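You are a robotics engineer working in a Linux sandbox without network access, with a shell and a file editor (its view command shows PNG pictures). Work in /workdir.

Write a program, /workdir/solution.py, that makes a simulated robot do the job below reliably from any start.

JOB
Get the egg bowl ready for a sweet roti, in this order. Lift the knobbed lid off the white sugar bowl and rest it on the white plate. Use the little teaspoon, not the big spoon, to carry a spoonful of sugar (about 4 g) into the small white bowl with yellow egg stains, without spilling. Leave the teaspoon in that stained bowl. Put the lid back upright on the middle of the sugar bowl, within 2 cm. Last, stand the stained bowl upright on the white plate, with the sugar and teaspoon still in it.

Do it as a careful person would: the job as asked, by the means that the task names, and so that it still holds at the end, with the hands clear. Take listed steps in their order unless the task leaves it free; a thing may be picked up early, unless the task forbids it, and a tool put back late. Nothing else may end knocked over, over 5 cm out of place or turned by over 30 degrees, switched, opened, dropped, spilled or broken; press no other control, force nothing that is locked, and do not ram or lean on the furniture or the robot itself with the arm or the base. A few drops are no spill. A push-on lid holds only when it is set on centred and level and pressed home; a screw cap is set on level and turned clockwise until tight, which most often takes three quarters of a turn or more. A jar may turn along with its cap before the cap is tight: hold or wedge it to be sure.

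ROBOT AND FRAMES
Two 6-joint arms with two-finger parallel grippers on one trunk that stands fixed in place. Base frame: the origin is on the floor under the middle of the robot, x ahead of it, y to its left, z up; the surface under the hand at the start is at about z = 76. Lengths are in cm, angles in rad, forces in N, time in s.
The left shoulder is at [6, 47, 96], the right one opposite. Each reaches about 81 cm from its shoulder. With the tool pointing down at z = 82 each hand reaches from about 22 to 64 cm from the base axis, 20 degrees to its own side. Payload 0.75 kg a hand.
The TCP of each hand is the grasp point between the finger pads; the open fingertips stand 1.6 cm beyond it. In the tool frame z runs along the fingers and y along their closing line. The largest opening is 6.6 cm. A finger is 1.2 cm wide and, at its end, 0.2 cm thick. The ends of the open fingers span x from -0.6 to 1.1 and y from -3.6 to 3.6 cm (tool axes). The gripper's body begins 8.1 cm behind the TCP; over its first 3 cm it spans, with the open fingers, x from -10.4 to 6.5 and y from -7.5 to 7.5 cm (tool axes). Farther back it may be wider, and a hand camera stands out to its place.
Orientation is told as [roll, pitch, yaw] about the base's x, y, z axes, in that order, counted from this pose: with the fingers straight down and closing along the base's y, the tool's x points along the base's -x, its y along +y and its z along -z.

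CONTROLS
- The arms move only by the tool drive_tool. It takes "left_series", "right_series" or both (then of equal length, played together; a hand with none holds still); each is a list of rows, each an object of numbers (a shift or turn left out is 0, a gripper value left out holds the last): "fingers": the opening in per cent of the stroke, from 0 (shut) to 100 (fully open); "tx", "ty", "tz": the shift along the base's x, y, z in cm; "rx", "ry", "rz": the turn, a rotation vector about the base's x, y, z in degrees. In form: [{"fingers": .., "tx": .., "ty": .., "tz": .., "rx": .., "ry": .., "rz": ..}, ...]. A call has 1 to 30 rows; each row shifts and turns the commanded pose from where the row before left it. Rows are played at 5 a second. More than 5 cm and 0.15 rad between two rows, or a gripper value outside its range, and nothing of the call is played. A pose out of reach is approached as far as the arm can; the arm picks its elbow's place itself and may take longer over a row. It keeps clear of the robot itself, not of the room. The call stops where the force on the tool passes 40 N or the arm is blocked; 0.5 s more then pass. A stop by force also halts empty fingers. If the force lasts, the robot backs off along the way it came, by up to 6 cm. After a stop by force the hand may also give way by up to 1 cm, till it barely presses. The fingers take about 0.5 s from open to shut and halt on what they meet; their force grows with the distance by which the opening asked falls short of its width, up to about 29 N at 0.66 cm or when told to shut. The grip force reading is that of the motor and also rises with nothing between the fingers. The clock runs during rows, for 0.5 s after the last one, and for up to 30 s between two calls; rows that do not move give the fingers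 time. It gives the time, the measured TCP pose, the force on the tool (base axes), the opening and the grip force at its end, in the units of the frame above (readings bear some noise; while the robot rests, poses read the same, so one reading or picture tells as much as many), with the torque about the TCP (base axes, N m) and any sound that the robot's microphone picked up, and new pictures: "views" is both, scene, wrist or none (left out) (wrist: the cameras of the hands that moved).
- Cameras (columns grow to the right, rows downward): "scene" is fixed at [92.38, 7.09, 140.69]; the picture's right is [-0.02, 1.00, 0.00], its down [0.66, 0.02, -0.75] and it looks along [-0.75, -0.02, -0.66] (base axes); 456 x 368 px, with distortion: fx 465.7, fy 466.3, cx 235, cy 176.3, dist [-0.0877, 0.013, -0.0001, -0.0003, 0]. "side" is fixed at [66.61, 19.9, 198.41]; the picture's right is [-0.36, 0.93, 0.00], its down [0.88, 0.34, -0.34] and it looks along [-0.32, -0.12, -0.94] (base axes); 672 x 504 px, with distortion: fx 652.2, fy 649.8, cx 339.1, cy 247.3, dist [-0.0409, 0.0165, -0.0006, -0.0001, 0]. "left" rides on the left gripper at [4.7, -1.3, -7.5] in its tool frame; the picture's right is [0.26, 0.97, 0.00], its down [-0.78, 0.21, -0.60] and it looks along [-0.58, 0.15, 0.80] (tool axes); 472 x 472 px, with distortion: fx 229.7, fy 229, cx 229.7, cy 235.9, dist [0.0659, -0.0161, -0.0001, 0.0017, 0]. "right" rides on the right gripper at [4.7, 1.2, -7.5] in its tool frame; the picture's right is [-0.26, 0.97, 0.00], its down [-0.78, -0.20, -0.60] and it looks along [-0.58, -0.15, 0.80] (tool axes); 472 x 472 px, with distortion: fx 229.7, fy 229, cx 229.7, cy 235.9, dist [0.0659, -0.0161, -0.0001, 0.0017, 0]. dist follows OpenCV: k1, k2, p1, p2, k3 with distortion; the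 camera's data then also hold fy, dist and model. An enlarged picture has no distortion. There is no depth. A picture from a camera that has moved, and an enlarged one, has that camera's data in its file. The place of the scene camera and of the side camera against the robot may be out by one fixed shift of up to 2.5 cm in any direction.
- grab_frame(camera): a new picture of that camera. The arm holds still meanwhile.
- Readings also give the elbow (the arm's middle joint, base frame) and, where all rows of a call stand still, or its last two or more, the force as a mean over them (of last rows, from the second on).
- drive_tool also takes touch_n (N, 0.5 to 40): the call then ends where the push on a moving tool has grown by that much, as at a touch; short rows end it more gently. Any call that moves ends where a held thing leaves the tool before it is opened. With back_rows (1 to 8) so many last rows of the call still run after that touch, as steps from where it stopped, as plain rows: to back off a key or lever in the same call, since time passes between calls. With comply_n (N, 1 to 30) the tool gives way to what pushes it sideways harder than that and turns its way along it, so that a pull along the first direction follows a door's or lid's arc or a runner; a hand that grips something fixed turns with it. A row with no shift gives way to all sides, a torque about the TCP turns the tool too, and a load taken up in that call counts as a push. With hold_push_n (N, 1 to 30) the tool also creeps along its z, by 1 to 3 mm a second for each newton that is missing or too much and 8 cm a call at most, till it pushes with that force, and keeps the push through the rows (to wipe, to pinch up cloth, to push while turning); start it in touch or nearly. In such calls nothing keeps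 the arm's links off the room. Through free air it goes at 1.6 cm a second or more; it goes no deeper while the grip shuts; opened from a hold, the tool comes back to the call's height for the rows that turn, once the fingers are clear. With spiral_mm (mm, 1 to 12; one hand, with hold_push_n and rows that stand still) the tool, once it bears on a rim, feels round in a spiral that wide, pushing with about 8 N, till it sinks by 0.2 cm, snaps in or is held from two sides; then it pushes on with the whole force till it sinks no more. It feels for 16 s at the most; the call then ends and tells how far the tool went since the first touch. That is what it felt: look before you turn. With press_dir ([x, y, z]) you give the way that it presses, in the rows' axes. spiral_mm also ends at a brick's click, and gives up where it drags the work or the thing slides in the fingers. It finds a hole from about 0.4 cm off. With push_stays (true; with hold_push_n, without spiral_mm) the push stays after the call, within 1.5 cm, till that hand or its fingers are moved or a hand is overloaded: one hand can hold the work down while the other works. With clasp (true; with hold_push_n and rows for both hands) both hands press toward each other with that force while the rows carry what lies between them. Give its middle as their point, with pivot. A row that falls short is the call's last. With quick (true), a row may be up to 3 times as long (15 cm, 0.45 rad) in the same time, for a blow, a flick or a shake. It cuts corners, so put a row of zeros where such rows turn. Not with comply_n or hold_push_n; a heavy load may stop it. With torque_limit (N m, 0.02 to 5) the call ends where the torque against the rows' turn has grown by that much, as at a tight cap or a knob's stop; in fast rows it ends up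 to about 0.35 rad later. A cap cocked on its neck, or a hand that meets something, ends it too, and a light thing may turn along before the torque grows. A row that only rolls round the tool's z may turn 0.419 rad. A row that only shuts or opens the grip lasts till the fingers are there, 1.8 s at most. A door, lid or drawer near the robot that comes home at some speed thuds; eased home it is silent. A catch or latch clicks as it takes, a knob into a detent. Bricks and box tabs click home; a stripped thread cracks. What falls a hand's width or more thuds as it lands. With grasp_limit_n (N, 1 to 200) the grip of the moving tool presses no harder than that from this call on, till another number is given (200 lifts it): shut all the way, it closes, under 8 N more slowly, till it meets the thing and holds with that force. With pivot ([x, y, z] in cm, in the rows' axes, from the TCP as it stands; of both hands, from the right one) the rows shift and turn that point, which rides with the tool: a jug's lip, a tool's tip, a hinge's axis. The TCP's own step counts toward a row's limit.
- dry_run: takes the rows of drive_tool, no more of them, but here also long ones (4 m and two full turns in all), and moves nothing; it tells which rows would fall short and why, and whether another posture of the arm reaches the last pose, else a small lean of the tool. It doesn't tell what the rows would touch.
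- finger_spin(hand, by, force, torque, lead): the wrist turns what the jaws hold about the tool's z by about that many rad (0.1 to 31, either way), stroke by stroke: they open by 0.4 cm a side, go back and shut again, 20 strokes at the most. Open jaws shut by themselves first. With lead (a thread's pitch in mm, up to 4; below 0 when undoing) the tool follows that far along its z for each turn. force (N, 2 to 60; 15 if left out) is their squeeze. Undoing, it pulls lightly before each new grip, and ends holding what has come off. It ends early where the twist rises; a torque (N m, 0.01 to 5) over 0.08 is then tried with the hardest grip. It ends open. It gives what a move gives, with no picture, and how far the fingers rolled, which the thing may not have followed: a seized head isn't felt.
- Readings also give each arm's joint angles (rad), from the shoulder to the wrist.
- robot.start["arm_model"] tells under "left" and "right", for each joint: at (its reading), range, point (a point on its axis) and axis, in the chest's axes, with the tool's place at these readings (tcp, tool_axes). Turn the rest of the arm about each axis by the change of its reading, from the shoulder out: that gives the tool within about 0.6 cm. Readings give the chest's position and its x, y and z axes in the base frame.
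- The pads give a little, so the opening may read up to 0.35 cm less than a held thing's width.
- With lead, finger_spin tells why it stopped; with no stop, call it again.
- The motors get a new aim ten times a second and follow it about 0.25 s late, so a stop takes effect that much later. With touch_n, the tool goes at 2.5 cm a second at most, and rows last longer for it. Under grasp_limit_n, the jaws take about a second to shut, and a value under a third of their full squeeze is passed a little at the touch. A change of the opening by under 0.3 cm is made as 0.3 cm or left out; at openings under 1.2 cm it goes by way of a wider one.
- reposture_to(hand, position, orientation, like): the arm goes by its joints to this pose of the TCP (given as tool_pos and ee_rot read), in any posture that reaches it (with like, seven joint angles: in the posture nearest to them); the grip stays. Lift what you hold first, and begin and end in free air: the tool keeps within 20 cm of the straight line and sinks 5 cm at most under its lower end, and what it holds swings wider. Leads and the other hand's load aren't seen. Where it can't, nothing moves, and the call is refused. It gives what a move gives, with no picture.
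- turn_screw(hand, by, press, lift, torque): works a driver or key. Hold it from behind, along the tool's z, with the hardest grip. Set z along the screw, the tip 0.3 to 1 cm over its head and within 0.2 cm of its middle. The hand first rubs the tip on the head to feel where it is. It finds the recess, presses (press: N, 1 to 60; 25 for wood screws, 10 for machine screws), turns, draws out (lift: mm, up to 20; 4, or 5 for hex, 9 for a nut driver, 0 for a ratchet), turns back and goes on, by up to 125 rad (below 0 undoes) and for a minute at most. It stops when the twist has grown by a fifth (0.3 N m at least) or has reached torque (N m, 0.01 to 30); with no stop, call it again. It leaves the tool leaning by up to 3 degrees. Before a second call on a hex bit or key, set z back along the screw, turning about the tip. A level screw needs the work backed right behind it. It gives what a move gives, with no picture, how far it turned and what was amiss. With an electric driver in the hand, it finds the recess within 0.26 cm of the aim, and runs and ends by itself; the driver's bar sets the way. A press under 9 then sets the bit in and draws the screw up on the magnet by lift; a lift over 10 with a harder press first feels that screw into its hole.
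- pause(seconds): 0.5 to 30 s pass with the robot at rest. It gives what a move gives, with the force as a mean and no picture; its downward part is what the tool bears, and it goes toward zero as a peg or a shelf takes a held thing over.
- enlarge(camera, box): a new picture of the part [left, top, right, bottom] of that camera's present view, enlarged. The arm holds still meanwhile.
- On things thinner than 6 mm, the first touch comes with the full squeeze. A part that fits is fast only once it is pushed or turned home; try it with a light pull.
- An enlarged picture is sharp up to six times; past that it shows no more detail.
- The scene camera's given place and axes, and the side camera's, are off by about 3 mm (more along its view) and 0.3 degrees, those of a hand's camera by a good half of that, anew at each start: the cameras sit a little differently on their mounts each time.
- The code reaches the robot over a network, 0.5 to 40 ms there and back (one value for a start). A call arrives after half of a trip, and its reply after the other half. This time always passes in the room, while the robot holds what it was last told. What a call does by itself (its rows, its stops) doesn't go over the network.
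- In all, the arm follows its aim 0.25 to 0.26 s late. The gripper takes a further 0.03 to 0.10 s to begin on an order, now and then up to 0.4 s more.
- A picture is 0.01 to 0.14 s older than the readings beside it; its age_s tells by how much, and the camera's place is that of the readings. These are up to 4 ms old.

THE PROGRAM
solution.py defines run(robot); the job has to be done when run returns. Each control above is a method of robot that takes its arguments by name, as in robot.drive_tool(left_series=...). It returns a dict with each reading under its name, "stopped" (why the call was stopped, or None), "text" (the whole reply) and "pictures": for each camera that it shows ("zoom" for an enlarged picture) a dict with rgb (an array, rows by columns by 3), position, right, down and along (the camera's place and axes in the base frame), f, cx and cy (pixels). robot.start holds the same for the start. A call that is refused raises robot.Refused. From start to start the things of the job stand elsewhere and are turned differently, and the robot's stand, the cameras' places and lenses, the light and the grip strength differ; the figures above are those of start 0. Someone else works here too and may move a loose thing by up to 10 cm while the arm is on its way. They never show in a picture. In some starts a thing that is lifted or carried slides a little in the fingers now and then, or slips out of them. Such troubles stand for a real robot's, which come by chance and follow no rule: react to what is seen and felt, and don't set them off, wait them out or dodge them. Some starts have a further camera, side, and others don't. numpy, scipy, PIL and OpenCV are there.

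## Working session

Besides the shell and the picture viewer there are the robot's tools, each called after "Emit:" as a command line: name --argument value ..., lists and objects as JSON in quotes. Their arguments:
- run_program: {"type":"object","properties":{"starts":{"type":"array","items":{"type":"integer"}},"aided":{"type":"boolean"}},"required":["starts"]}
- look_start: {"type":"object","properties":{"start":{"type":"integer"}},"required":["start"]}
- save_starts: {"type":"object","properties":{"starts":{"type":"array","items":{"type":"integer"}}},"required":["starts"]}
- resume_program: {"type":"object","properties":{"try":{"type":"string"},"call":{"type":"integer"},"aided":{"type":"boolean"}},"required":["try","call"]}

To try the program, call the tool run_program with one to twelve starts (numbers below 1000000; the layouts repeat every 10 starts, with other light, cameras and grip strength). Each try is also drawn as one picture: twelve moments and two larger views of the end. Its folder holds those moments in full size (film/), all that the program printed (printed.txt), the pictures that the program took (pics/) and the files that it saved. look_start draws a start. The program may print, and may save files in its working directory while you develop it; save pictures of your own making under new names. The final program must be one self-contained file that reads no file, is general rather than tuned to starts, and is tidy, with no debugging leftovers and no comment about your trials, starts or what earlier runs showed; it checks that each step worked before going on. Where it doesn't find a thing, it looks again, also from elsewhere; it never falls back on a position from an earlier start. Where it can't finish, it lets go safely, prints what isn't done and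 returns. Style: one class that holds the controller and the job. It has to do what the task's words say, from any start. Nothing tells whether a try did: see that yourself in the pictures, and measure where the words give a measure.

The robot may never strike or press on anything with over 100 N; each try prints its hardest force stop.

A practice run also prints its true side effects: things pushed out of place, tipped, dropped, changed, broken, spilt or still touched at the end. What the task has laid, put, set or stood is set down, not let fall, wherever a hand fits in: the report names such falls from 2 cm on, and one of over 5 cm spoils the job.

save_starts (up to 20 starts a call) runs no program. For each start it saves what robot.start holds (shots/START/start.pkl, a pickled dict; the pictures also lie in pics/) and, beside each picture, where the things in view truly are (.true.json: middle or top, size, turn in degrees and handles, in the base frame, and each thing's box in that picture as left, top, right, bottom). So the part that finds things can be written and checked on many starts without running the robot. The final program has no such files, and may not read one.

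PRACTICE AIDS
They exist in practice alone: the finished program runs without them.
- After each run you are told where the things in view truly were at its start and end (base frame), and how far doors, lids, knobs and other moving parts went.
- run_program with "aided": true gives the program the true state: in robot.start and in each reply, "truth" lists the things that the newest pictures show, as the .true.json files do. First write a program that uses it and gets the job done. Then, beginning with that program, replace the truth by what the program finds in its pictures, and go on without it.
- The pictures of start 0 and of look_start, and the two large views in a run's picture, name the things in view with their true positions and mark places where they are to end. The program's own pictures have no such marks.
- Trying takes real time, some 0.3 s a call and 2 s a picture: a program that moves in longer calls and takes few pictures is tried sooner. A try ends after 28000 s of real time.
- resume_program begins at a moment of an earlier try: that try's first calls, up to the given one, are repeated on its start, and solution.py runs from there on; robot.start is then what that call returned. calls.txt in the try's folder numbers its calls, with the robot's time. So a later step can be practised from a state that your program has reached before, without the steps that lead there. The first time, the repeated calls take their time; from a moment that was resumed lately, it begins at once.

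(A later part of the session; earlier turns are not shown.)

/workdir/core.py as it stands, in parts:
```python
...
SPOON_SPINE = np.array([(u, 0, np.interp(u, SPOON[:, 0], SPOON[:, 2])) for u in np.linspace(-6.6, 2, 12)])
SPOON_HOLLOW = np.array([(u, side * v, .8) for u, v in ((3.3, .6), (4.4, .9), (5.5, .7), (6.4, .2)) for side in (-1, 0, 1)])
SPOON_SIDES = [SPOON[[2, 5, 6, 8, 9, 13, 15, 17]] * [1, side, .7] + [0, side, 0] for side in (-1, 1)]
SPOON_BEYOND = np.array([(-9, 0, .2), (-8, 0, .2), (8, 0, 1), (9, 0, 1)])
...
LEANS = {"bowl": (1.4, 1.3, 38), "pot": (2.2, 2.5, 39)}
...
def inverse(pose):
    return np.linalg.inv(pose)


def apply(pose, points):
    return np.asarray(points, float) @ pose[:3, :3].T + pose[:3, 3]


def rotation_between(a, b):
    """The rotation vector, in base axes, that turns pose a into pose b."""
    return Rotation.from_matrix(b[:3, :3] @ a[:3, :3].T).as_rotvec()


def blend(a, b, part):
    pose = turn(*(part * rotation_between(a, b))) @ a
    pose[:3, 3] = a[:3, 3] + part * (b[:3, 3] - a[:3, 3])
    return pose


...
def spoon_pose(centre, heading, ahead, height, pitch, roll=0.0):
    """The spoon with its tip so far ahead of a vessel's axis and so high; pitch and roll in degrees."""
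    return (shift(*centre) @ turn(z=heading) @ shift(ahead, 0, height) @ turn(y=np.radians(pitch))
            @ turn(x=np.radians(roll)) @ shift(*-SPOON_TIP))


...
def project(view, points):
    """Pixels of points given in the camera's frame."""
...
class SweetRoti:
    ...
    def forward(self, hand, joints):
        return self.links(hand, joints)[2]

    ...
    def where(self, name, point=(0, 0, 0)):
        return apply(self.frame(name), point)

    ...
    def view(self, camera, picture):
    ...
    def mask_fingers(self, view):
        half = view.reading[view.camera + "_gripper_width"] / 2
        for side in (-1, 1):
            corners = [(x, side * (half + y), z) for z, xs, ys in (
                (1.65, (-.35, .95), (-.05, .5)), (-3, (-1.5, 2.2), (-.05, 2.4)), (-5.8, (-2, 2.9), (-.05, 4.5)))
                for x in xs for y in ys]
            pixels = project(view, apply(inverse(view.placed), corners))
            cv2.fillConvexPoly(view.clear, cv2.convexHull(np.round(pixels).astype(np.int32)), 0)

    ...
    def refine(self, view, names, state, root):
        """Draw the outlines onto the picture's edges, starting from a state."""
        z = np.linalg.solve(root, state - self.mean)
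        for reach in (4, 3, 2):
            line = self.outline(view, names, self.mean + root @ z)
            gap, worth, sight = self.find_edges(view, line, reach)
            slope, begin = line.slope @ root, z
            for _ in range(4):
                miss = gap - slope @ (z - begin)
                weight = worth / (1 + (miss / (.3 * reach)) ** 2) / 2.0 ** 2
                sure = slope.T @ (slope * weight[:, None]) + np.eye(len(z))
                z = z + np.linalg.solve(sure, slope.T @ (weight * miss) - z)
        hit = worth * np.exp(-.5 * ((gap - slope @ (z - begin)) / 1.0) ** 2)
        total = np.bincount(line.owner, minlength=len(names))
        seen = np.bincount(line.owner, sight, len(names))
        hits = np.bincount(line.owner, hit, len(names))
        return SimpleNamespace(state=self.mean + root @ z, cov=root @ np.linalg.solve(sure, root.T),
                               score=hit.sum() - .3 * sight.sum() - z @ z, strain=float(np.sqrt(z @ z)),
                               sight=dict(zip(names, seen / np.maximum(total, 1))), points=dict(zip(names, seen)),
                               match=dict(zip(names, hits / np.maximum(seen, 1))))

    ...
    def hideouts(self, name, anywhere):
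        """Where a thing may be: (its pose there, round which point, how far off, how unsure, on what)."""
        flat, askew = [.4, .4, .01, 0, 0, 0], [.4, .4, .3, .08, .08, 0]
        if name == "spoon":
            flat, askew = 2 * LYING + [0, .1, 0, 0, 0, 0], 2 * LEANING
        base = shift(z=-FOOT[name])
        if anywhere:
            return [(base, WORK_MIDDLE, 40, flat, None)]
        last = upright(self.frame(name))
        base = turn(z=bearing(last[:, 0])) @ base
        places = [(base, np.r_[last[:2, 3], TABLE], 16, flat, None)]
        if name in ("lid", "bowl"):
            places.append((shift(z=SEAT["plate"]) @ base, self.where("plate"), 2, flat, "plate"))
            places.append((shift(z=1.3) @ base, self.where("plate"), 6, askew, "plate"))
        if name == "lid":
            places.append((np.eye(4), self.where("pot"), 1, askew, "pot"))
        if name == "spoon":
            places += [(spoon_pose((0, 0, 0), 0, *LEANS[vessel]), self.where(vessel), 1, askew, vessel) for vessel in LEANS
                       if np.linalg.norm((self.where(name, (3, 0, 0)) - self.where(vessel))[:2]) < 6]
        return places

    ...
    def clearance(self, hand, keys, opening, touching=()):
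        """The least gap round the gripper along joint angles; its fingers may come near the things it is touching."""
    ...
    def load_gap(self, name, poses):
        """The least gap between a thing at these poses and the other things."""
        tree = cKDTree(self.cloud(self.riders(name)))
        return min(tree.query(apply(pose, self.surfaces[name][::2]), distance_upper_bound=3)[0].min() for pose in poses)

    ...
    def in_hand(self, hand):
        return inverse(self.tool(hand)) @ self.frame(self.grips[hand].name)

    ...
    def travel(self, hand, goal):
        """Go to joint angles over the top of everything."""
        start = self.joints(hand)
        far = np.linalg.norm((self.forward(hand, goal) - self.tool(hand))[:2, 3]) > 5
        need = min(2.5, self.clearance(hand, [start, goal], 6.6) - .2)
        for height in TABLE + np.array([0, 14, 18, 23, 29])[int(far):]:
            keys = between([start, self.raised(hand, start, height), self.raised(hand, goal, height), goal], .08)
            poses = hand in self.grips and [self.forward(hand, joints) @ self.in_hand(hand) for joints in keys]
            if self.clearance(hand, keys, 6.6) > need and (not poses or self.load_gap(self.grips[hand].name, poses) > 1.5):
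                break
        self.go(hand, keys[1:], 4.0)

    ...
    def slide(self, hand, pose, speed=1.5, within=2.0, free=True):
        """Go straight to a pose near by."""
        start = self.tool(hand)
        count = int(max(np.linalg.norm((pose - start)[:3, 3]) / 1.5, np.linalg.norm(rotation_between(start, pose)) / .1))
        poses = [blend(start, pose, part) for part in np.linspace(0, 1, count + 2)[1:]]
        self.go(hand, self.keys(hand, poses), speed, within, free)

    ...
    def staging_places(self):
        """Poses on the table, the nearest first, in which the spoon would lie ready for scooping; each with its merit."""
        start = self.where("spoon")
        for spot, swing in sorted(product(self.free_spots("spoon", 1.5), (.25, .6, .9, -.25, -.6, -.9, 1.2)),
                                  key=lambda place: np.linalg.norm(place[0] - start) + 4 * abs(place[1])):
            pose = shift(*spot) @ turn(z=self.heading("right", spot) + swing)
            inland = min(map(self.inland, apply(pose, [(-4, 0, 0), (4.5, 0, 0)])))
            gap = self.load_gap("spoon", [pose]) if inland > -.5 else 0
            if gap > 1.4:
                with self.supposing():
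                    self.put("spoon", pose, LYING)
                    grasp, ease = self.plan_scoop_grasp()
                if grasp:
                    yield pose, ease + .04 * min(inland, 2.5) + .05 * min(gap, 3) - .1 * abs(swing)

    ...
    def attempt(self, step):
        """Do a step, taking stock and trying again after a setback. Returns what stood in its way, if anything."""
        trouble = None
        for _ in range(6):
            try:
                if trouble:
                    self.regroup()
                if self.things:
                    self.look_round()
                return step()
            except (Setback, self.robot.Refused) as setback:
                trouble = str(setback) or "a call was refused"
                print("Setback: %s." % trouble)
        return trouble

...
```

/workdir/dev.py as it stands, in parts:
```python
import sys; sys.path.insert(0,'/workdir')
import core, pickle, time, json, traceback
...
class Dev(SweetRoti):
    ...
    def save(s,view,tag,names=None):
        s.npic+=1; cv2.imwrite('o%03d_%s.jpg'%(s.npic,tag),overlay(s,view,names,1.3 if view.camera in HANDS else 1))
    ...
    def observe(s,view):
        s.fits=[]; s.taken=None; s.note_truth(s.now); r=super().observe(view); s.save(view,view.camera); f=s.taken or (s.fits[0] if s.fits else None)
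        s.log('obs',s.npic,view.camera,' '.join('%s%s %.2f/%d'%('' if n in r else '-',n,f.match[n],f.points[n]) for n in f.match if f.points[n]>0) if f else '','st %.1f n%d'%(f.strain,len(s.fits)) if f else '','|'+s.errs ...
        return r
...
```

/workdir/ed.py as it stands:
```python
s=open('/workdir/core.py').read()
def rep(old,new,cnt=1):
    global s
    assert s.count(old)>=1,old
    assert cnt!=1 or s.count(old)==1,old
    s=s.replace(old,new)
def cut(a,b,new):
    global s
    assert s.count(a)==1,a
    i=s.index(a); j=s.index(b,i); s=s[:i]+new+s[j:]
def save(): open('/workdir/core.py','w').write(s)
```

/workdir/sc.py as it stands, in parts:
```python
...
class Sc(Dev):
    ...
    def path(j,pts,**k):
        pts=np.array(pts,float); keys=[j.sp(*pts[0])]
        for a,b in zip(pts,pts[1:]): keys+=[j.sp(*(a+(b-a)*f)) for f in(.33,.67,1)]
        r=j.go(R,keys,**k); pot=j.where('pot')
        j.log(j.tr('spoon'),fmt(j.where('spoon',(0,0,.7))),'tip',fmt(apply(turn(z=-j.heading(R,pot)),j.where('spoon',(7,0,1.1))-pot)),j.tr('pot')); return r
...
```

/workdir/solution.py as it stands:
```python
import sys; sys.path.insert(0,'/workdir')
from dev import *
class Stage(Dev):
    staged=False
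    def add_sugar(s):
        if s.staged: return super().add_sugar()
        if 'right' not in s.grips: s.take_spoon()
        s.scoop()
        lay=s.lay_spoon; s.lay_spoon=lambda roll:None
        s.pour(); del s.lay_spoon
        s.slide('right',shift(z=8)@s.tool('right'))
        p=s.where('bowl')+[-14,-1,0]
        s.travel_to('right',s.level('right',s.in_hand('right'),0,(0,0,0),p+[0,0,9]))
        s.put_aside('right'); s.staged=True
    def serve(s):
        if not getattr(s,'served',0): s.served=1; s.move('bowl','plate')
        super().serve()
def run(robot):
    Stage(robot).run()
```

```bash
cd /workdir && cat > /tmp/e1.py <<'EOF'
import sys; sys.path.insert(0,'/workdir')
from ed import *
rep('''SPOON_HOLLOW = np.array([(u, side * v, .8) for u, v in ((3.3, .6), (4.4, .9), (5.5, .7), (6.4, .2)) for side in (-1, 0, 1)])''',
'''SPOON_HOLLOW = np.array([(u, side * v, .8) for u, v in ((3.3, .6), (4.4, .9), (5.5, .7), (6.4, .2))
                         for side in (-1, 0, 1)])''')
rep('''            places += [(spoon_pose((0, 0, 0), 0, *LEANS[vessel]), self.where(vessel), 1, askew, vessel) for vessel in LEANS
                       if np.linalg.norm((self.where(name, (3, 0, 0)) - self.where(vessel))[:2]) < 6]''',
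'''            hollow = self.where(name, (3, 0, 0))
            places += [(spoon_pose((0, 0, 0), 0, *lean), self.where(vessel), 1, askew, vessel)
                       for vessel, lean in LEANS.items() if np.linalg.norm((hollow - self.where(vessel))[:2]) < 6]''')
rep('''            poses = hand in self.grips and [self.forward(hand, joints) @ self.in_hand(hand) for joints in keys]
            if self.clearance(hand, keys, 6.6) > need and (not poses or self.load_gap(self.grips[hand].name, poses) > 1.5):
                break''',
'''            load = hand in self.grips and [self.forward(hand, joints) @ self.in_hand(hand) for joints in keys]
            load_clear = not load or self.load_gap(self.grips[hand].name, load) > 1.5
            if load_clear and self.clearance(hand, keys, 6.6) > need:
                break''')
rep('''        count = int(max(np.linalg.norm((pose - start)[:3, 3]) / 1.5, np.linalg.norm(rotation_between(start, pose)) / .1))
        poses = [blend(start, pose, part) for part in np.linspace(0, 1, count + 2)[1:]]''',
'''        length, angle = np.linalg.norm([(pose - start)[:3, 3], rotation_between(start, pose)], axis=1)
        poses = [blend(start, pose, part) for part in np.linspace(0, 1, int(max(length / 1.5, angle / .1)) + 2)[1:]]''')
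rep('''"""Poses on the table, the nearest first, in which the spoon would lie ready for scooping; each with its merit."""''',
'''"""Poses on the table, the nearest first, in which the spoon would lie ready for scooping, and their merit."""''')
rep('''score=hit.sum() - .3 * sight.sum() - z @ z, strain=float(np.sqrt(z @ z)),
''','''score=hit.sum() - .3 * sight.sum() - z @ z,
''')
rep('''            corners = [(x, side * (half + y), z) for z, xs, ys in (''','''            finger = [(x, side * (half + y), z) for z, xs, ys in (''')
rep('''            pixels = project(view, apply(inverse(view.placed), corners))''','''            pixels = project(view, apply(inverse(view.placed), finger))''')
rep('''            except (Setback, self.robot.Refused) as setback:
                trouble = str(setback)''','''            except (Setback, self.robot.Refused, np.linalg.LinAlgError) as setback:
                trouble = str(setback)''')
save()
EOF
python3 /tmp/e1.py && awk 'length>120{print FILENAME":"NR": "length}' core.py; python3 -c "import core"; sed -i "s/'st %.1f n%d'%(f.strain,len(s.fits))/'n%d'%(len(s.fits))/" dev.py; sed -n 1,200p dev.py
```

```text
import sys; sys.path.insert(0,'/workdir')
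import core, pickle, time, json, traceback
from core import *
NAME={'pot':'sugar bowl','bowl':'small white bowl','plate':'used plate','spoon':'teaspoon','lid':'sugar bowl lid'}
MID={'pot':3.25,'bowl':3.05,'plate':1,'spoon':.7,'lid':7.6}
def overlay(job,view,names=None,scale=1):
    names=names or list(job.things); im=cv2.resize(view.image[...,::-1].astype(np.uint8),None,fx=scale,fy=scale,interpolation=cv2.INTER_CUBIC)
    if not names: return im
    line=job.outline(view,names,job.mean)
    if len(line.pixels):
        gap,worth,sight=job.find_edges(view,line,2)
        for u,g,w,s in zip(line.pixels,gap,worth,sight):
            if np.abs(u).max()<3000: cv2.circle(im,tuple(np.round(((u+.5)*scale-.5)*16).astype(int)),13,(255,0,0) if not s else (0,160,0) if w>.5 and abs(g)<1.2 else (0,0,255),-1,cv2.LINE_AA,4)
    return im
def fmt(a,n=2): return str([round(float(x),n) for x in np.ravel(a)]).replace(' ','')
class Dev(SweetRoti):
    depth=0; calls=0
    def __init__(s,robot,state=None):
        core.print=lambda *a:s.log("PRINT",*a); s.logf=open("log.txt","w"); s.npic=0; s.truth={}; s.lastfit=None
        if state:
            base=pickle.load(open('/workdir/shots/0/start.pkl','rb'))
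            robot.start=dict(robot.start); robot.start.setdefault('arm_model',base['arm_model']); robot.start['pictures']={}
        super().__init__(robot); s.note_truth(robot.start)
        if state: s.load(state)
    def log(s,*a): print('%6.1f'%s.now['t']+' '*s.depth,*a,file=s.logf,flush=True)
    def note_truth(s,o):
        for t in o.get('truth') or []: s.truth[t['name']]=t
    def errs(s):
        o=''
        for t in s.now.get('truth') or []:
            for n in s.things:
                if NAME[n]==t['name']: o+=' %s%s%s'%(n,fmt(s.where(n,(0,0,MID[n]))-t['centre'],1),'t%d/%d'%(round(np.degrees(np.arccos(min(1,s.frame(n)[2,2])))),t['tilt']) if t['tilt'] or s.frame(n)[2,2]<.9995 else '')
        for n in s.things:
            if n=='spoon' and s.frame(n)[2,2]>.5: o+=' r%d'%round(np.degrees(np.arctan2(*s.frame(n)[2,1:3])))
        return o
    def save(s,view,tag,names=None):
        s.npic+=1; cv2.imwrite('o%03d_%s.jpg'%(s.npic,tag),overlay(s,view,names,1.3 if view.camera in HANDS else 1))
    def view(s,camera,picture):
        v=super().view(camera,picture); v.truth=getattr(s,'lasttruth',None); return v
    def fit(s,view,names,*a):
        f=s.lastfit=super().fit(view,names,*a); s.fits=getattr(s,'fits',[])+[f]; return f
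    def accept(s,f): s.taken=f; super().accept(f)
    def observe(s,view):
        s.fits=[]; s.taken=None; s.note_truth(s.now); r=super().observe(view); s.save(view,view.camera); f=s.taken or (s.fits[0] if s.fits else None)
        s.log('obs',s.npic,view.camera,' '.join('%s%s %.2f/%d'%('' if n in r else '-',n,f.match[n],f.points[n]) for n in f.match if f.points[n]>0) if f else '','n%d'%(len(s.fits)) if f else '','|'+s.errs())
        return r
    def find(s,view,name,anywhere=False):
        s.fits=[]; r=super().find(view,name,anywhere); s.save(view,'find_'+name)
        s.log('FIND',s.npic,view.camera,name,r,' '.join('%.2f/%.1f'%(f.match[name],f.sight[name]) for f in s.fits if f),fmt(s.foot(name),1) if r else '',s.things[name].holder if r else '')
        return r
    def spoon_merit(s,view,size,point):
        n=len(s.fits); r=super().spoon_merit(view,size,point); del s.fits[n:]; s.log('  merit',view.camera,'BIG' if size[0,0]>1 else 'tea','%.2f'%r,fmt(point,1)); return r
    def candidates(s,*a):
        for t in super().candidates(*a): s.log('  cand %.2f %.2f'%(t.match,t.merit),fmt(t.pose[:3,3],1),t.holder); yield t
    def go(s,hand,keys,*a,**k):
        t0=s.now['t']; super().go(hand,keys,*a,**k); g=s.forward(hand,keys[-1]); t=s.tool(hand)
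        s.log('go',hand[0],fmt(g[:3,3],1),'err',fmt(t[:3,3]-g[:3,3]),'F',fmt(s.now[hand+'_wrist_force'],0),'w',s.now[hand+'_gripper_width'],'dt %.0f'%(s.now['t']-t0),s.inhand(hand))
    def inhand(s,hand):
        s.note_truth(s.now)
        return ''.join('IN'+fmt(apply(inverse(s.tool(hand)),t['centre']),1) for t in s.now.get('truth') or [] if hand in s.grips and NAME[s.grips[hand].name]==t['name'])
    def grip(s,hand,*a):
        w=super().grip(hand,*a); s.log('grip',hand[0],round(a[0],1),w); return w
    def look_at_spoon(s,vessel):
        r=super().look_at_spoon(vessel)
        s.cus=[]; g=s.graininess(); s.log('GRAIN',vessel,s.sugar,fmt(g,3),[v.camera for v in s.cus]); s.nl=getattr(s,'nl',0)+1
        pickle.dump([(vessel+'/'+s.sugar,v.camera,inverse(s.eye(v))@s.frame('spoon'),v.focal,v.centre,v.image.astype(np.uint8)) for v in s.cus],open('load%d.pkl'%s.nl,'wb'))
        return r
    def close_up(s,*a):
        v=super().close_up(*a); s.cus=getattr(s,'cus',[])[-3:]+([v] if v else []); return v
    def discover(s,view,name,anywhere=False):
        r=super().discover(view,name,anywhere)
        return r
    KEEP=('just_seen','arms','things','mean','cov','grips','table_points','sugar','pouring_place')
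    def dump(s,tag):
        d={k:getattr(s,k) for k in s.KEEP}
        d['fixed']=[SimpleNamespace(**{k:v for k,v in vars(w).items() if k in('camera','placed','focal','centre','dist')},shape=w.clear.shape) for w in s.fixed]
        pickle.dump(d,open('state_%s.pkl'%tag,'wb')); s.log('DUMP',tag)
    def load(s,f):
        for k,v in pickle.load(open(f,'rb')).items(): setattr(s,k,v)
        for w in s.fixed: w.clear=np.ones(w.shape)
def traced(name,dump=False):
    def f(s,*a,**k):
        s.log('>',name,*[fmt(x,1) if isinstance(x,np.ndarray) else fmt([y for y in x.args if not isinstance(y,str)]) if isinstance(x,partial) else x for x in a])
        if dump: s.nd=getattr(s,'nd',0)+1; s.dump('%02d%s'%(s.nd,name))
        s.depth+=1
        try:
            r=getattr(SweetRoti,name)(s,*a,**k)
            if name=='pick': s.log('HELD',a[1],s.inhand(a[0]))
            return r
        except Setback as e:
            if not getattr(e,'told',0): e.told=1; s.log('SETBACK',name,e)
            raise
        finally: s.depth-=1
    setattr(Dev,name,f)
for n in('pick','set_down','take_spoon','turn_spoon','lay_spoon','sight_in','regroup','put_aside','lower_and_open','check_result','take_back_bowl'):
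    if hasattr(SweetRoti,n): traced(n)
for n in('move','add_sugar','scoop','pour','serve'): traced(n,True)
```

```bash
cd /workdir && cp core.py solution.py
```

```text
(no output)
```

Emit:
run_program --starts '[100,101,102,103,104,105,106,107,108,109]'

```text
start 100: the program ran to its end; ended at 296 s after 196 calls; force stops 0; side effects: none; picture: runs/049_start100/film.png
truly, at the start (base frame, cm): sugar bowl lid middle [43.0, -15.0, 83.6], turned 90.0 degrees; used plate middle [38.9, 25.7, 77.0], turned 125.0 degrees; teaspoon middle [35.0, 0.5, 76.7], turned 59.0 degrees; sugar bowl middle [43.0, -15.0, 79.2], turned 90.0 degrees; small white bowl middle [49.0, -1.9, 79.1], turned 90.0 degrees; eggshell chip middle [52.0, 6.6, 76.2], turned 90.0 degrees; steel spoon middle [55.4, -8.8, 76.7], turned 27.0 degrees; square steel pan middle [66.0, 7.4, 81.0], turned 56.0 degrees; dough ball middle [39.5, 49.1, 78.1]; dough ball middle [47.9, 49.5, 78.1]; big-blistered roti middle [62.3, -33.2, 80.4]; dough ball middle [39.2, 57.6, 78.1]
truly, at the end (base frame, cm): sugar bowl lid middle [43.1, -15.1, 83.6], turned 90.0 degrees; used plate middle [38.9, 25.7, 77.0], turned 125.0 degrees; teaspoon middle [41.7, 23.8, 81.4], turned 146.0 degrees; sugar bowl middle [43.0, -15.0, 79.2], turned 90.0 degrees; small white bowl middle [39.0, 25.5, 79.7], turned 111.0 degrees; dough ball middle [39.5, 49.1, 78.1]; dough ball middle [39.2, 57.6, 78.1]; dough ball middle [47.9, 49.5, 78.1]; gas knob middle [29.3, -49.3, 66.0], turned to 0.0 degrees (shut 0.0, open 150.0); dough tray middle [43.5, 58.0, 76.9], turned 92.0 degrees; dough ball middle [47.6, 58.0, 78.1]; dough ball middle [39.0, 66.2, 78.1]; big-blistered roti middle [62.3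, -33.2, 80.4]; dough ball middle [47.4, 66.6, 78.1]; dark-freckled roti middle [61.7, -49.7, 80.3]
truly, parts that move: gas knob turns from 0 (shut) to 150 (open) degrees: 0 at the start, 0 to 0 on the way, 0 at the end
Done.

start 101: the program ran to its end; ended at 251 s after 177 calls; force stops 0; side effects: none; picture: runs/049_start101/film.png
truly, at the start (base frame, cm): sugar bowl lid middle [48.0, -10.0, 83.6], turned 90.0 degrees; used plate middle [45.2, 27.2, 77.0], turned 10.0 degrees; teaspoon middle [38.1, -0.5, 76.7], turned 75.0 degrees; sugar bowl middle [48.0, -10.0, 79.2], turned 90.0 degrees; small white bowl middle [54.0, 3.1, 79.1], turned 90.0 degrees; eggshell chip middle [57.0, 11.6, 76.2], turned 90.0 degrees; steel spoon middle [60.4, -3.8, 76.7], turned 27.0 degrees; square steel pan middle [71.0, 12.4, 81.0], turned 56.0 degrees
truly, at the end (base frame, cm): sugar bowl lid middle [48.1, -10.1, 83.6], turned 87.0 degrees; used plate middle [45.2, 27.2, 77.0], turned 10.0 degrees; teaspoon middle [47.4, 24.3, 81.5], turned 110.0 degrees; sugar bowl middle [48.0, -10.0, 79.2], turned 90.0 degrees; small white bowl middle [45.3, 27.2, 79.7], turned 106.0 degrees; dough ball middle [44.5, 54.1, 78.1]; gas knob middle [34.3, -44.3, 66.0], turned to 0.0 degrees (shut 0.0, open 150.0); dough ball middle [44.2, 62.6, 78.1]; dough ball middle [52.9, 54.5, 78.1]; dough tray middle [48.5, 63.0, 76.9], turned 92.0 degrees; dough ball middle [52.6, 63.0, 78.1]; dough ball middle [44.0, 71.2, 78.1]
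truly, parts that move: gas knob turns from 0 (shut) to 150 (open) degrees: 0 at the start, 0 to 0 on the way, 0 at the end
Done.

start 102: the program ran to its end; ended at 277 s after 189 calls; force stops 0; side effects: none; picture: runs/049_start102/film.png
truly, at the start (base frame, cm): sugar bowl lid middle [43.0, -15.0, 83.6], turned 90.0 degrees; used plate middle [36.1, 25.2, 77.0], turned -77.0 degrees; teaspoon middle [33.5, -11.4, 76.7], turned 86.0 degrees; sugar bowl middle [43.0, -15.0, 79.2], turned 90.0 degrees; small white bowl middle [49.0, -1.9, 79.1], turned 90.0 degrees; eggshell chip middle [52.0, 6.6, 76.2], turned 90.0 degrees; steel spoon middle [55.4, -8.8, 76.7], turned 27.0 degrees; square steel pan middle [66.0, 7.4, 81.0], turned 56.0 degrees; big-blistered roti middle [62.3, -33.2, 80.4]
truly, at the end (base frame, cm): sugar bowl lid middle [42.9, -15.1, 83.6], turned 91.0 degrees; used plate middle [36.1, 25.2, 77.0], turned -77.0 degrees; teaspoon middle [38.8, 23.1, 81.4], turned 139.0 degrees; sugar bowl middle [43.0, -15.0, 79.2], turned 90.0 degrees; small white bowl middle [36.3, 25.1, 79.7], turned 105.0 degrees; dough ball middle [39.0, 66.2, 78.1]; dough ball middle [39.2, 57.6, 78.1]; dough ball middle [39.5, 49.1, 78.1]; dough tray middle [43.5, 58.0, 76.9], turned 92.0 degrees; dough ball middle [47.4, 66.6, 78.1]; dough ball middle [47.6, 58.0, 78.1]; gas knob middle [29.3, -49.3, 66.0], turned to 0.0 degrees (shut 0.0, open 150.0); dough ball middle [47.9, 49.5, 78.1]; dinner plate middle [42.5, 88.0, 79.0], turned 180.0 degrees; dinner plate middle [42.5, 88.0, 78.3], turned 150.0 degrees; dinner plate middle [42.5, 88.0, 77.7], turned 120.0 degrees
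truly, parts that move: gas knob turns from 0 (shut) to 150 (open) degrees: 0 at the start, 0 to 0 on the way, 0 at the end
Done.

start 103: the program ran to its end; ended at 296 s after 209 calls; force stops 0; side effects: none; picture: runs/049_start103/film.png
truly, at the start (base frame, cm): sugar bowl lid middle [43.0, -15.0, 83.6], turned 90.0 degrees; used plate middle [41.7, 22.0, 77.0], turned 166.0 degrees; teaspoon middle [32.7, -1.9, 76.7], turned -124.0 degrees; sugar bowl middle [43.0, -15.0, 79.2], turned 90.0 degrees; small white bowl middle [49.0, -1.9, 79.1], turned 90.0 degrees; eggshell chip middle [52.0, 6.6, 76.2], turned 90.0 degrees; square steel pan middle [66.0, 7.4, 81.0], turned 56.0 degrees; steel spoon middle [55.4, -8.8, 76.7], turned 27.0 degrees
truly, at the end (base frame, cm): sugar bowl lid middle [43.1, -15.0, 83.6], turned 85.0 degrees; used plate middle [41.7, 22.0, 77.0], turned 166.0 degrees; teaspoon middle [44.6, 19.5, 81.5], turned 125.0 degrees; sugar bowl middle [43.0, -15.0, 79.2], turned 90.0 degrees; small white bowl middle [41.9, 22.0, 79.7], turned 105.0 degrees; dough ball middle [39.5, 49.1, 78.1]; dough ball middle [39.2, 57.6, 78.1]; dough ball middle [47.9, 49.5, 78.1]; dough tray middle [43.5, 58.0, 76.9], turned 92.0 degrees; gas knob middle [29.3, -49.3, 66.0], turned to 0.0 degrees (shut 0.0, open 150.0); dough ball middle [47.6, 58.0, 78.1]; dough ball middle [39.0, 66.2, 78.1]; dough ball middle [47.4, 66.6, 78.1]; big-blistered roti middle [62.3, -33.2, 80.4]
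truly, parts that move: gas knob turns from 0 (shut) to 150 (open) degrees: 0 at the start, 0 to 0 on the way, 0 at the end
Done.

start 104: the program ran to its end; ended at 407 s after 295 calls; force stops 0; side effects: none; picture: runs/049_start104/film.png
truly, at the start (base frame, cm): sugar bowl lid middle [43.0, -20.0, 83.6], turned 90.0 degrees; used plate middle [35.1, 12.2, 77.0], turned -92.0 degrees; teaspoon middle [34.7, -15.9, 76.7], turned -94.0 degrees; sugar bowl middle [43.0, -20.0, 79.2], turned 90.0 degrees; small white bowl middle [49.0, -6.9, 79.1], turned 90.0 degrees; eggshell chip middle [52.0, 1.6, 76.2], turned 90.0 degrees; steel spoon middle [55.4, -13.8, 76.7], turned 27.0 degrees; big-blistered roti middle [62.3, -38.2, 80.4]; square steel pan middle [66.0, 2.4, 81.0], turned 56.0 degrees
truly, at the end (base frame, cm): sugar bowl lid middle [43.0, -20.0, 83.6], turned 85.0 degrees; used plate middle [35.1, 12.2, 77.0], turned -92.0 degrees; teaspoon middle [38.5, 13.7, 81.5], turned -173.0 degrees; sugar bowl middle [43.0, -20.0, 79.2], turned 90.0 degrees; small white bowl middle [35.2, 12.2, 79.7], turned 149.0 degrees; dough ball middle [39.5, 44.1, 78.1]; dough ball middle [39.2, 52.6, 78.1]; dough ball middle [47.9, 44.5, 78.1]; dough tray middle [43.5, 53.0, 76.9], turned 92.0 degrees; dough ball middle [39.0, 61.2, 78.1]; dough ball middle [47.6, 53.0, 78.1]; gas knob middle [29.3, -54.3, 66.0], turned to 0.0 degrees (shut 0.0, open 150.0); dough ball middle [47.4, 61.6, 78.1]; big-blistered roti middle [62.3, -38.2, 80.4]
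truly, parts that move: gas knob turns from 0 (shut) to 150 (open) degrees: 0 at the start, 0 to 0 on the way, 0 at the end
Setback: the right arm was stopped: stopped in row 9 (right hand): the held thing left the tool; the commanded pose is now the measured one.
Setback: the right arm was stopped: stopped in row 7 (right hand): the held thing left the tool; the commanded pose is now the measured one.
Done.

start 105: the program ran to its end; ended at 257 s after 190 calls; force stops 0; side effects: none; picture: runs/049_start105/film.png
truly, at the start (base frame, cm): sugar bowl lid middle [43.0, -10.0, 83.6], turned 90.0 degrees; used plate middle [39.5, 32.4, 77.0], turned -36.0 degrees; teaspoon middle [33.3, 8.3, 76.7], turned 85.0 degrees; sugar bowl middle [43.0, -10.0, 79.2], turned 90.0 degrees; small white bowl middle [49.0, 3.1, 79.1], turned 90.0 degrees; eggshell chip middle [52.0, 11.6, 76.2], turned 90.0 degrees; steel spoon middle [55.4, -3.8, 76.7], turned 27.0 degrees; square steel pan middle [66.0, 12.4, 81.0], turned 56.0 degrees; big-blistered roti middle [62.3, -28.2, 80.4]; dough ball middle [39.5, 54.2, 78.1]; blue paper slip middle [71.4, 11.5, 76.0], its own corners [[72.1, 8.5, 76.0], [73.2, 14.1, 76.0], [70.7, 14.6, 76.0], [69.6, 9.0, 76.0]], 100% lying open; dough ball middle [47.9, 54.5, 78.1]
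truly, at the end (base frame, cm): sugar bowl lid middle [43.1, -10.0, 83.6], turned 88.0 degrees; used plate middle [39.5, 32.4, 77.0], turned -36.0 degrees; teaspoon middle [42.4, 30.5, 81.4], turned 144.0 degrees; sugar bowl middle [43.0, -10.0, 79.2], turned 90.0 degrees; small white bowl middle [39.6, 32.3, 79.7], turned 113.0 degrees; dough ball middle [39.5, 54.2, 78.1]; gas knob middle [29.3, -44.2, 66.0], turned to 0.0 degrees (shut 0.0, open 150.0); dough ball middle [47.9, 54.5, 78.1]; dough ball middle [39.2, 62.6, 78.1]; dough tray middle [43.5, 63.0, 76.9], turned 92.0 degrees; dough ball middle [47.6, 63.0, 78.1]; dark-freckled roti middle [61.8, -44.7, 80.3]; dough ball middle [38.9, 71.2, 78.1]; big-blistered roti middle [62.3, -28.2, 80.4]
truly, parts that move: gas knob turns from 0 (shut) to 150 (open) degrees: 0 at the start, 0 to 0 on the way, 0 at the end
Done.

start 106: the program ran to its end; ended at 250 s after 180 calls; force stops 0; side effects: none; picture: runs/049_start106/film.png
truly, at the start (base frame, cm): sugar bowl lid middle [43.0, -15.0, 83.6], turned 90.0 degrees; used plate middle [41.3, 22.6, 77.0], turned 150.0 degrees; teaspoon middle [32.3, -0.3, 76.7], turned 86.0 degrees; sugar bowl middle [43.0, -15.0, 79.2], turned 90.0 degrees; small white bowl middle [49.0, -1.9, 79.1], turned 90.0 degrees; eggshell chip middle [52.0, 6.6, 76.2], turned 90.0 degrees; steel spoon middle [55.4, -8.8, 76.7], turned 27.0 degrees; square steel pan middle [66.0, 7.4, 81.0], turned 56.0 degrees; big-blistered roti middle [62.3, -33.2, 80.4]; dough ball middle [39.5, 49.2, 78.1]
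truly, at the end (base frame, cm): sugar bowl lid middle [43.1, -15.0, 83.6], turned 88.0 degrees; used plate middle [41.3, 22.6, 77.0], turned 150.0 degrees; teaspoon middle [44.7, 20.5, 81.5], turned 142.0 degrees; sugar bowl middle [43.0, -15.0, 79.2], turned 90.0 degrees; small white bowl middle [41.5, 22.4, 79.7], turned 104.0 degrees; dough ball middle [39.5, 49.2, 78.1]; dough ball middle [39.2, 57.6, 78.1]; dough ball middle [47.9, 49.5, 78.1]; dough tray middle [43.5, 58.0, 76.9], turned 92.0 degrees; gas knob middle [29.3, -49.2, 66.0], turned to 0.0 degrees (shut 0.0, open 150.0); dough ball middle [47.6, 58.0, 78.1]; dough ball middle [38.9, 66.2, 78.1]; dough ball middle [47.4, 66.6, 78.1]; big-blistered roti middle [62.3, -33.2, 80.4]; dark-freckled roti middle [61.8, -49.7, 80.3]
truly, parts that move: gas knob turns from 0 (shut) to 150 (open) degrees: 0 at the start, 0 to 0 on the way, 0 at the end
Done.

start 107: the program ran to its end; ended at 289 s after 205 calls; force stops 0; side effects: none; picture: runs/049_start107/film.png
truly, at the start (base frame, cm): sugar bowl lid middle [43.0, -15.0, 83.6], turned 90.0 degrees; used plate middle [40.0, 20.4, 77.0], turned -175.0 degrees; teaspoon middle [33.2, -2.1, 76.7], turned 125.0 degrees; sugar bowl middle [43.0, -15.0, 79.2], turned 90.0 degrees; small white bowl middle [49.0, -1.9, 79.1], turned 90.0 degrees; steel spoon middle [55.4, -8.8, 76.7], turned 27.0 degrees; big-blistered roti middle [62.3, -33.2, 80.4]; eggshell chip middle [52.0, 6.6, 76.2], turned 90.0 degrees; dark-freckled roti middle [61.7, -49.7, 80.3]; fried dough scrap middle [76.6, -18.1, 79.8], turned 90.0 degrees
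truly, at the end (base frame, cm): sugar bowl lid middle [43.1, -15.1, 83.6], turned 90.0 degrees; used plate middle [40.0, 20.4, 77.0], turned -175.0 degrees; teaspoon middle [43.3, 18.7, 81.4], turned 143.0 degrees; sugar bowl middle [43.0, -15.0, 79.2], turned 90.0 degrees; small white bowl middle [40.4, 20.2, 79.7], turned 102.0 degrees; dough ball middle [39.5, 49.1, 78.1]; dough ball middle [39.2, 57.6, 78.1]; dough ball middle [47.9, 49.5, 78.1]; dough tray middle [43.5, 58.0, 76.9], turned 92.0 degrees; gas knob middle [29.3, -49.3, 66.0], turned to 0.0 degrees (shut 0.0, open 150.0); dough ball middle [47.6, 58.0, 78.1]; dough ball middle [39.0, 66.2, 78.1]; dough ball middle [47.4, 66.6, 78.1]; big-blistered roti middle [62.3, -33.2, 80.4]; dark-freckled roti middle [61.7, -49.7, 80.3]
truly, parts that move: gas knob turns from 0 (shut) to 150 (open) degrees: 0 at the start, 0 to 0 on the way, 0 at the end
Done.

start 108: the program ran to its end; ended at 334 s after 244 calls; force stops 0; side effects: none; picture: runs/049_start108/film.png
truly, at the start (base frame, cm): sugar bowl lid middle [43.0, -15.0, 83.6], turned 90.0 degrees; used plate middle [40.7, 16.3, 77.0], turned -5.0 degrees; teaspoon middle [32.2, -8.3, 76.7], turned -60.0 degrees; sugar bowl middle [43.0, -15.0, 79.2], turned 90.0 degrees; small white bowl middle [49.0, -1.9, 79.1], turned 90.0 degrees; eggshell chip middle [52.0, 6.6, 76.2], turned 90.0 degrees; square steel pan middle [66.0, 7.4, 81.0], turned 56.0 degrees; steel spoon middle [55.4, -8.8, 76.7], turned 27.0 degrees
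truly, at the end (base frame, cm): sugar bowl lid middle [42.9, -15.0, 83.6], turned 82.0 degrees; used plate middle [40.7, 16.3, 77.0], turned -5.0 degrees; teaspoon middle [42.9, 13.7, 81.4], turned 128.0 degrees; sugar bowl middle [43.0, -15.1, 79.2], turned 91.0 degrees; small white bowl middle [40.8, 16.3, 79.7], turned 99.0 degrees; dough ball middle [39.5, 49.1, 78.1]; dough ball middle [39.2, 57.6, 78.1]; dough ball middle [47.9, 49.5, 78.1]; dough tray middle [43.5, 58.0, 76.9], turned 92.0 degrees; gas knob middle [29.3, -49.3, 66.0], turned to 0.0 degrees (shut 0.0, open 150.0); dough ball middle [47.6, 58.0, 78.1]; dough ball middle [39.0, 66.2, 78.1]; dough ball middle [47.4, 66.6, 78.1]; big-blistered roti middle [62.3, -33.2, 80.4]; dark-freckled roti middle [61.7, -49.7, 80.3]
truly, parts that move: gas knob turns from 0 (shut) to 150 (open) degrees: 0 at the start, 0 to 0 on the way, 0 at the end
Setback: the left arm was stopped: stopped in row 13 (left hand): the held thing left the tool; the commanded pose is now the measured one.
Done.

start 109: the program ran to its end; ended at 311 s after 223 calls; force stops 0; side effects: none; picture: runs/049_start109/film.png
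truly, at the start (base frame, cm): sugar bowl lid middle [43.0, -15.0, 83.6], turned 90.0 degrees; used plate middle [36.8, 21.5, 77.0], turned -95.0 degrees; teaspoon middle [33.6, -1.9, 76.7], turned 121.0 degrees; sugar bowl middle [43.0, -15.0, 79.2], turned 90.0 degrees; small white bowl middle [49.0, -1.9, 79.1], turned 90.0 degrees; eggshell chip middle [52.0, 6.6, 76.2], turned 90.0 degrees; steel spoon middle [55.4, -8.8, 76.7], turned 27.0 degrees
truly, at the end (base frame, cm): sugar bowl lid middle [43.2, -15.0, 83.6], turned 92.0 degrees; used plate middle [36.8, 21.5, 77.0], turned -95.0 degrees; teaspoon middle [39.3, 19.0, 81.4], turned 123.0 degrees; sugar bowl middle [43.1, -15.0, 79.2], turned 92.0 degrees; small white bowl middle [37.0, 21.4, 79.7], turned 101.0 degrees; dough ball middle [39.5, 49.1, 78.1]; dough ball middle [39.2, 57.6, 78.1]; dough ball middle [47.9, 49.5, 78.1]; dough tray middle [43.5, 58.0, 76.9], turned 92.0 degrees; dough ball middle [47.6, 58.0, 78.1]; dough ball middle [39.0, 66.2, 78.1]; gas knob middle [29.3, -49.3, 66.0], turned to 0.0 degrees (shut 0.0, open 150.0); dough ball middle [47.4, 66.6, 78.1]
truly, parts that move: gas knob turns from 0 (shut) to 150 (open) degrees: 0 at the start, 0 to 0 on the way, 0 at the end
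Done.
```

View /workdir/runs/049_start104/film.png

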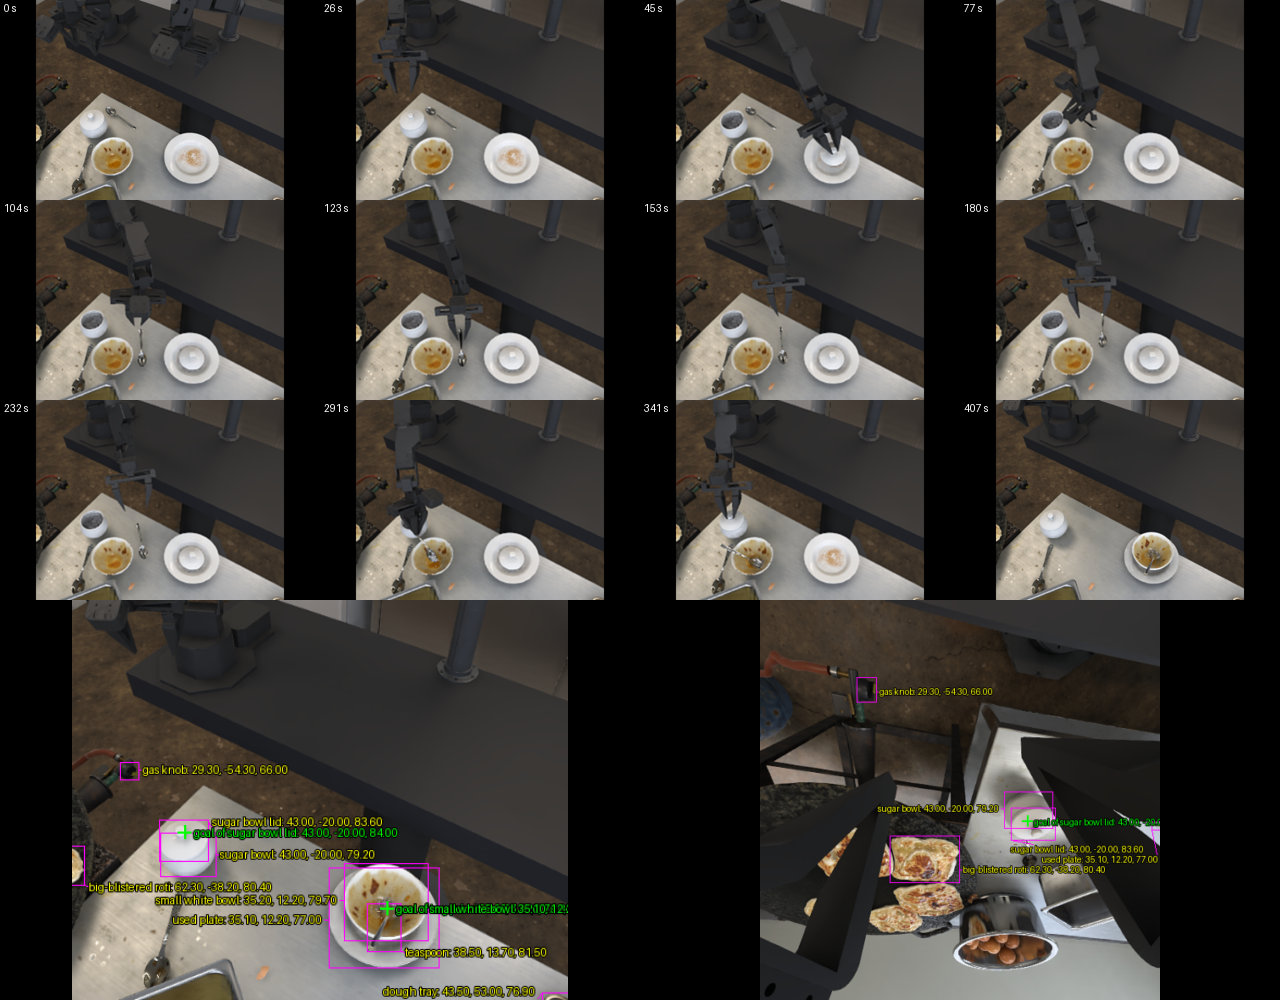

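```bash
cd /workdir && ls runs/049_start104 runs/049_start104/film; ls runs/049_start104/pics | wc -l; grep -n -i "held thing\|grip\|fingers" runs/049_start104/calls.txt | head -5; head -c 1500 runs/049_start104/calls.txt
```

```text
runs/049_start104:
calls.txt
film
film.png
pics
printed.txt
solution.py

runs/049_start104/film:
00_0s.png
01_26s.png
02_45s.png
03_77s.png
04_104s.png
05_123s.png
06_153s.png
07_180s.png
08_232s.png
09_291s.png
10_341s.png
11_407s.png
250
1 0.9 s reposture_to
2 7.0 s drive_tool
3 7.7 s reposture_to
4 11.4 s drive_tool
5 11.5 s enlarge
6 12.1 s enlarge
7 12.6 s enlarge
8 13.9 s enlarge
9 15.8 s enlarge
10 16.8 s enlarge
11 16.9 s enlarge
12 17.0 s enlarge
13 21.0 s drive_tool
14 21.0 s grab_frame
15 24.5 s drive_tool
16 24.6 s grab_frame
17 26.1 s drive_tool
18 28.5 s drive_tool
19 28.5 s grab_frame
20 30.3 s drive_tool
21 30.3 s grab_frame
22 32.5 s drive_tool
23 34.2 s drive_tool
24 39.2 s drive_tool
25 44.2 s drive_tool
26 45.1 s drive_tool
27 45.1 s grab_frame
28 46.7 s drive_tool
29 47.8 s drive_tool
30 47.8 s grab_frame
31 48.1 s enlarge
32 48.2 s enlarge
33 49.8 s drive_tool
34 50.8 s drive_tool
35 51.7 s drive_tool
36 53.2 s drive_tool
37 54.3 s drive_tool
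38 56.6 s drive_tool
39 58.0 s drive_tool
40 58.9 s drive_tool
41 58.9 s grab_frame
42 59.2 s enlarge
43 59.3 s enlarge
44 59.4 s enlarge
45 59.4 s enlarge
46 59.5 s enlarge
47 71.4 s drive_tool
48 71.4 s grab_frame
49 73.0 s drive_tool
50 74.7 s drive_tool
51 74.7 s grab_frame
52 76.2 s drive_tool
53 77.1 s drive_tool
54 77.1 s grab_frame
55 78.5 s drive_tool
56 79.6 s drive_tool
57 80.8 s drive_tool
58 81.7 s drive_tool
59 82.6 s drive_tool
60 83.7 s drive_tool
61 84.8 s drive_tool
62 85.8 s drive_tool
63 87.5 s drive_tool
64 92.5 s drive_tool
65 96.6 s drive_tool
66 96.6 s grab_frame
67 98.7 s drive_tool
68 100.0 s drive_tool
69 101.1 s drive_tool
70 102.8 s drive_tool
71 104.4 s drive_tool
72 105.5 s drive_tool
73 105.5 s enlarge
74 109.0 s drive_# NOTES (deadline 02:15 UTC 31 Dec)
```

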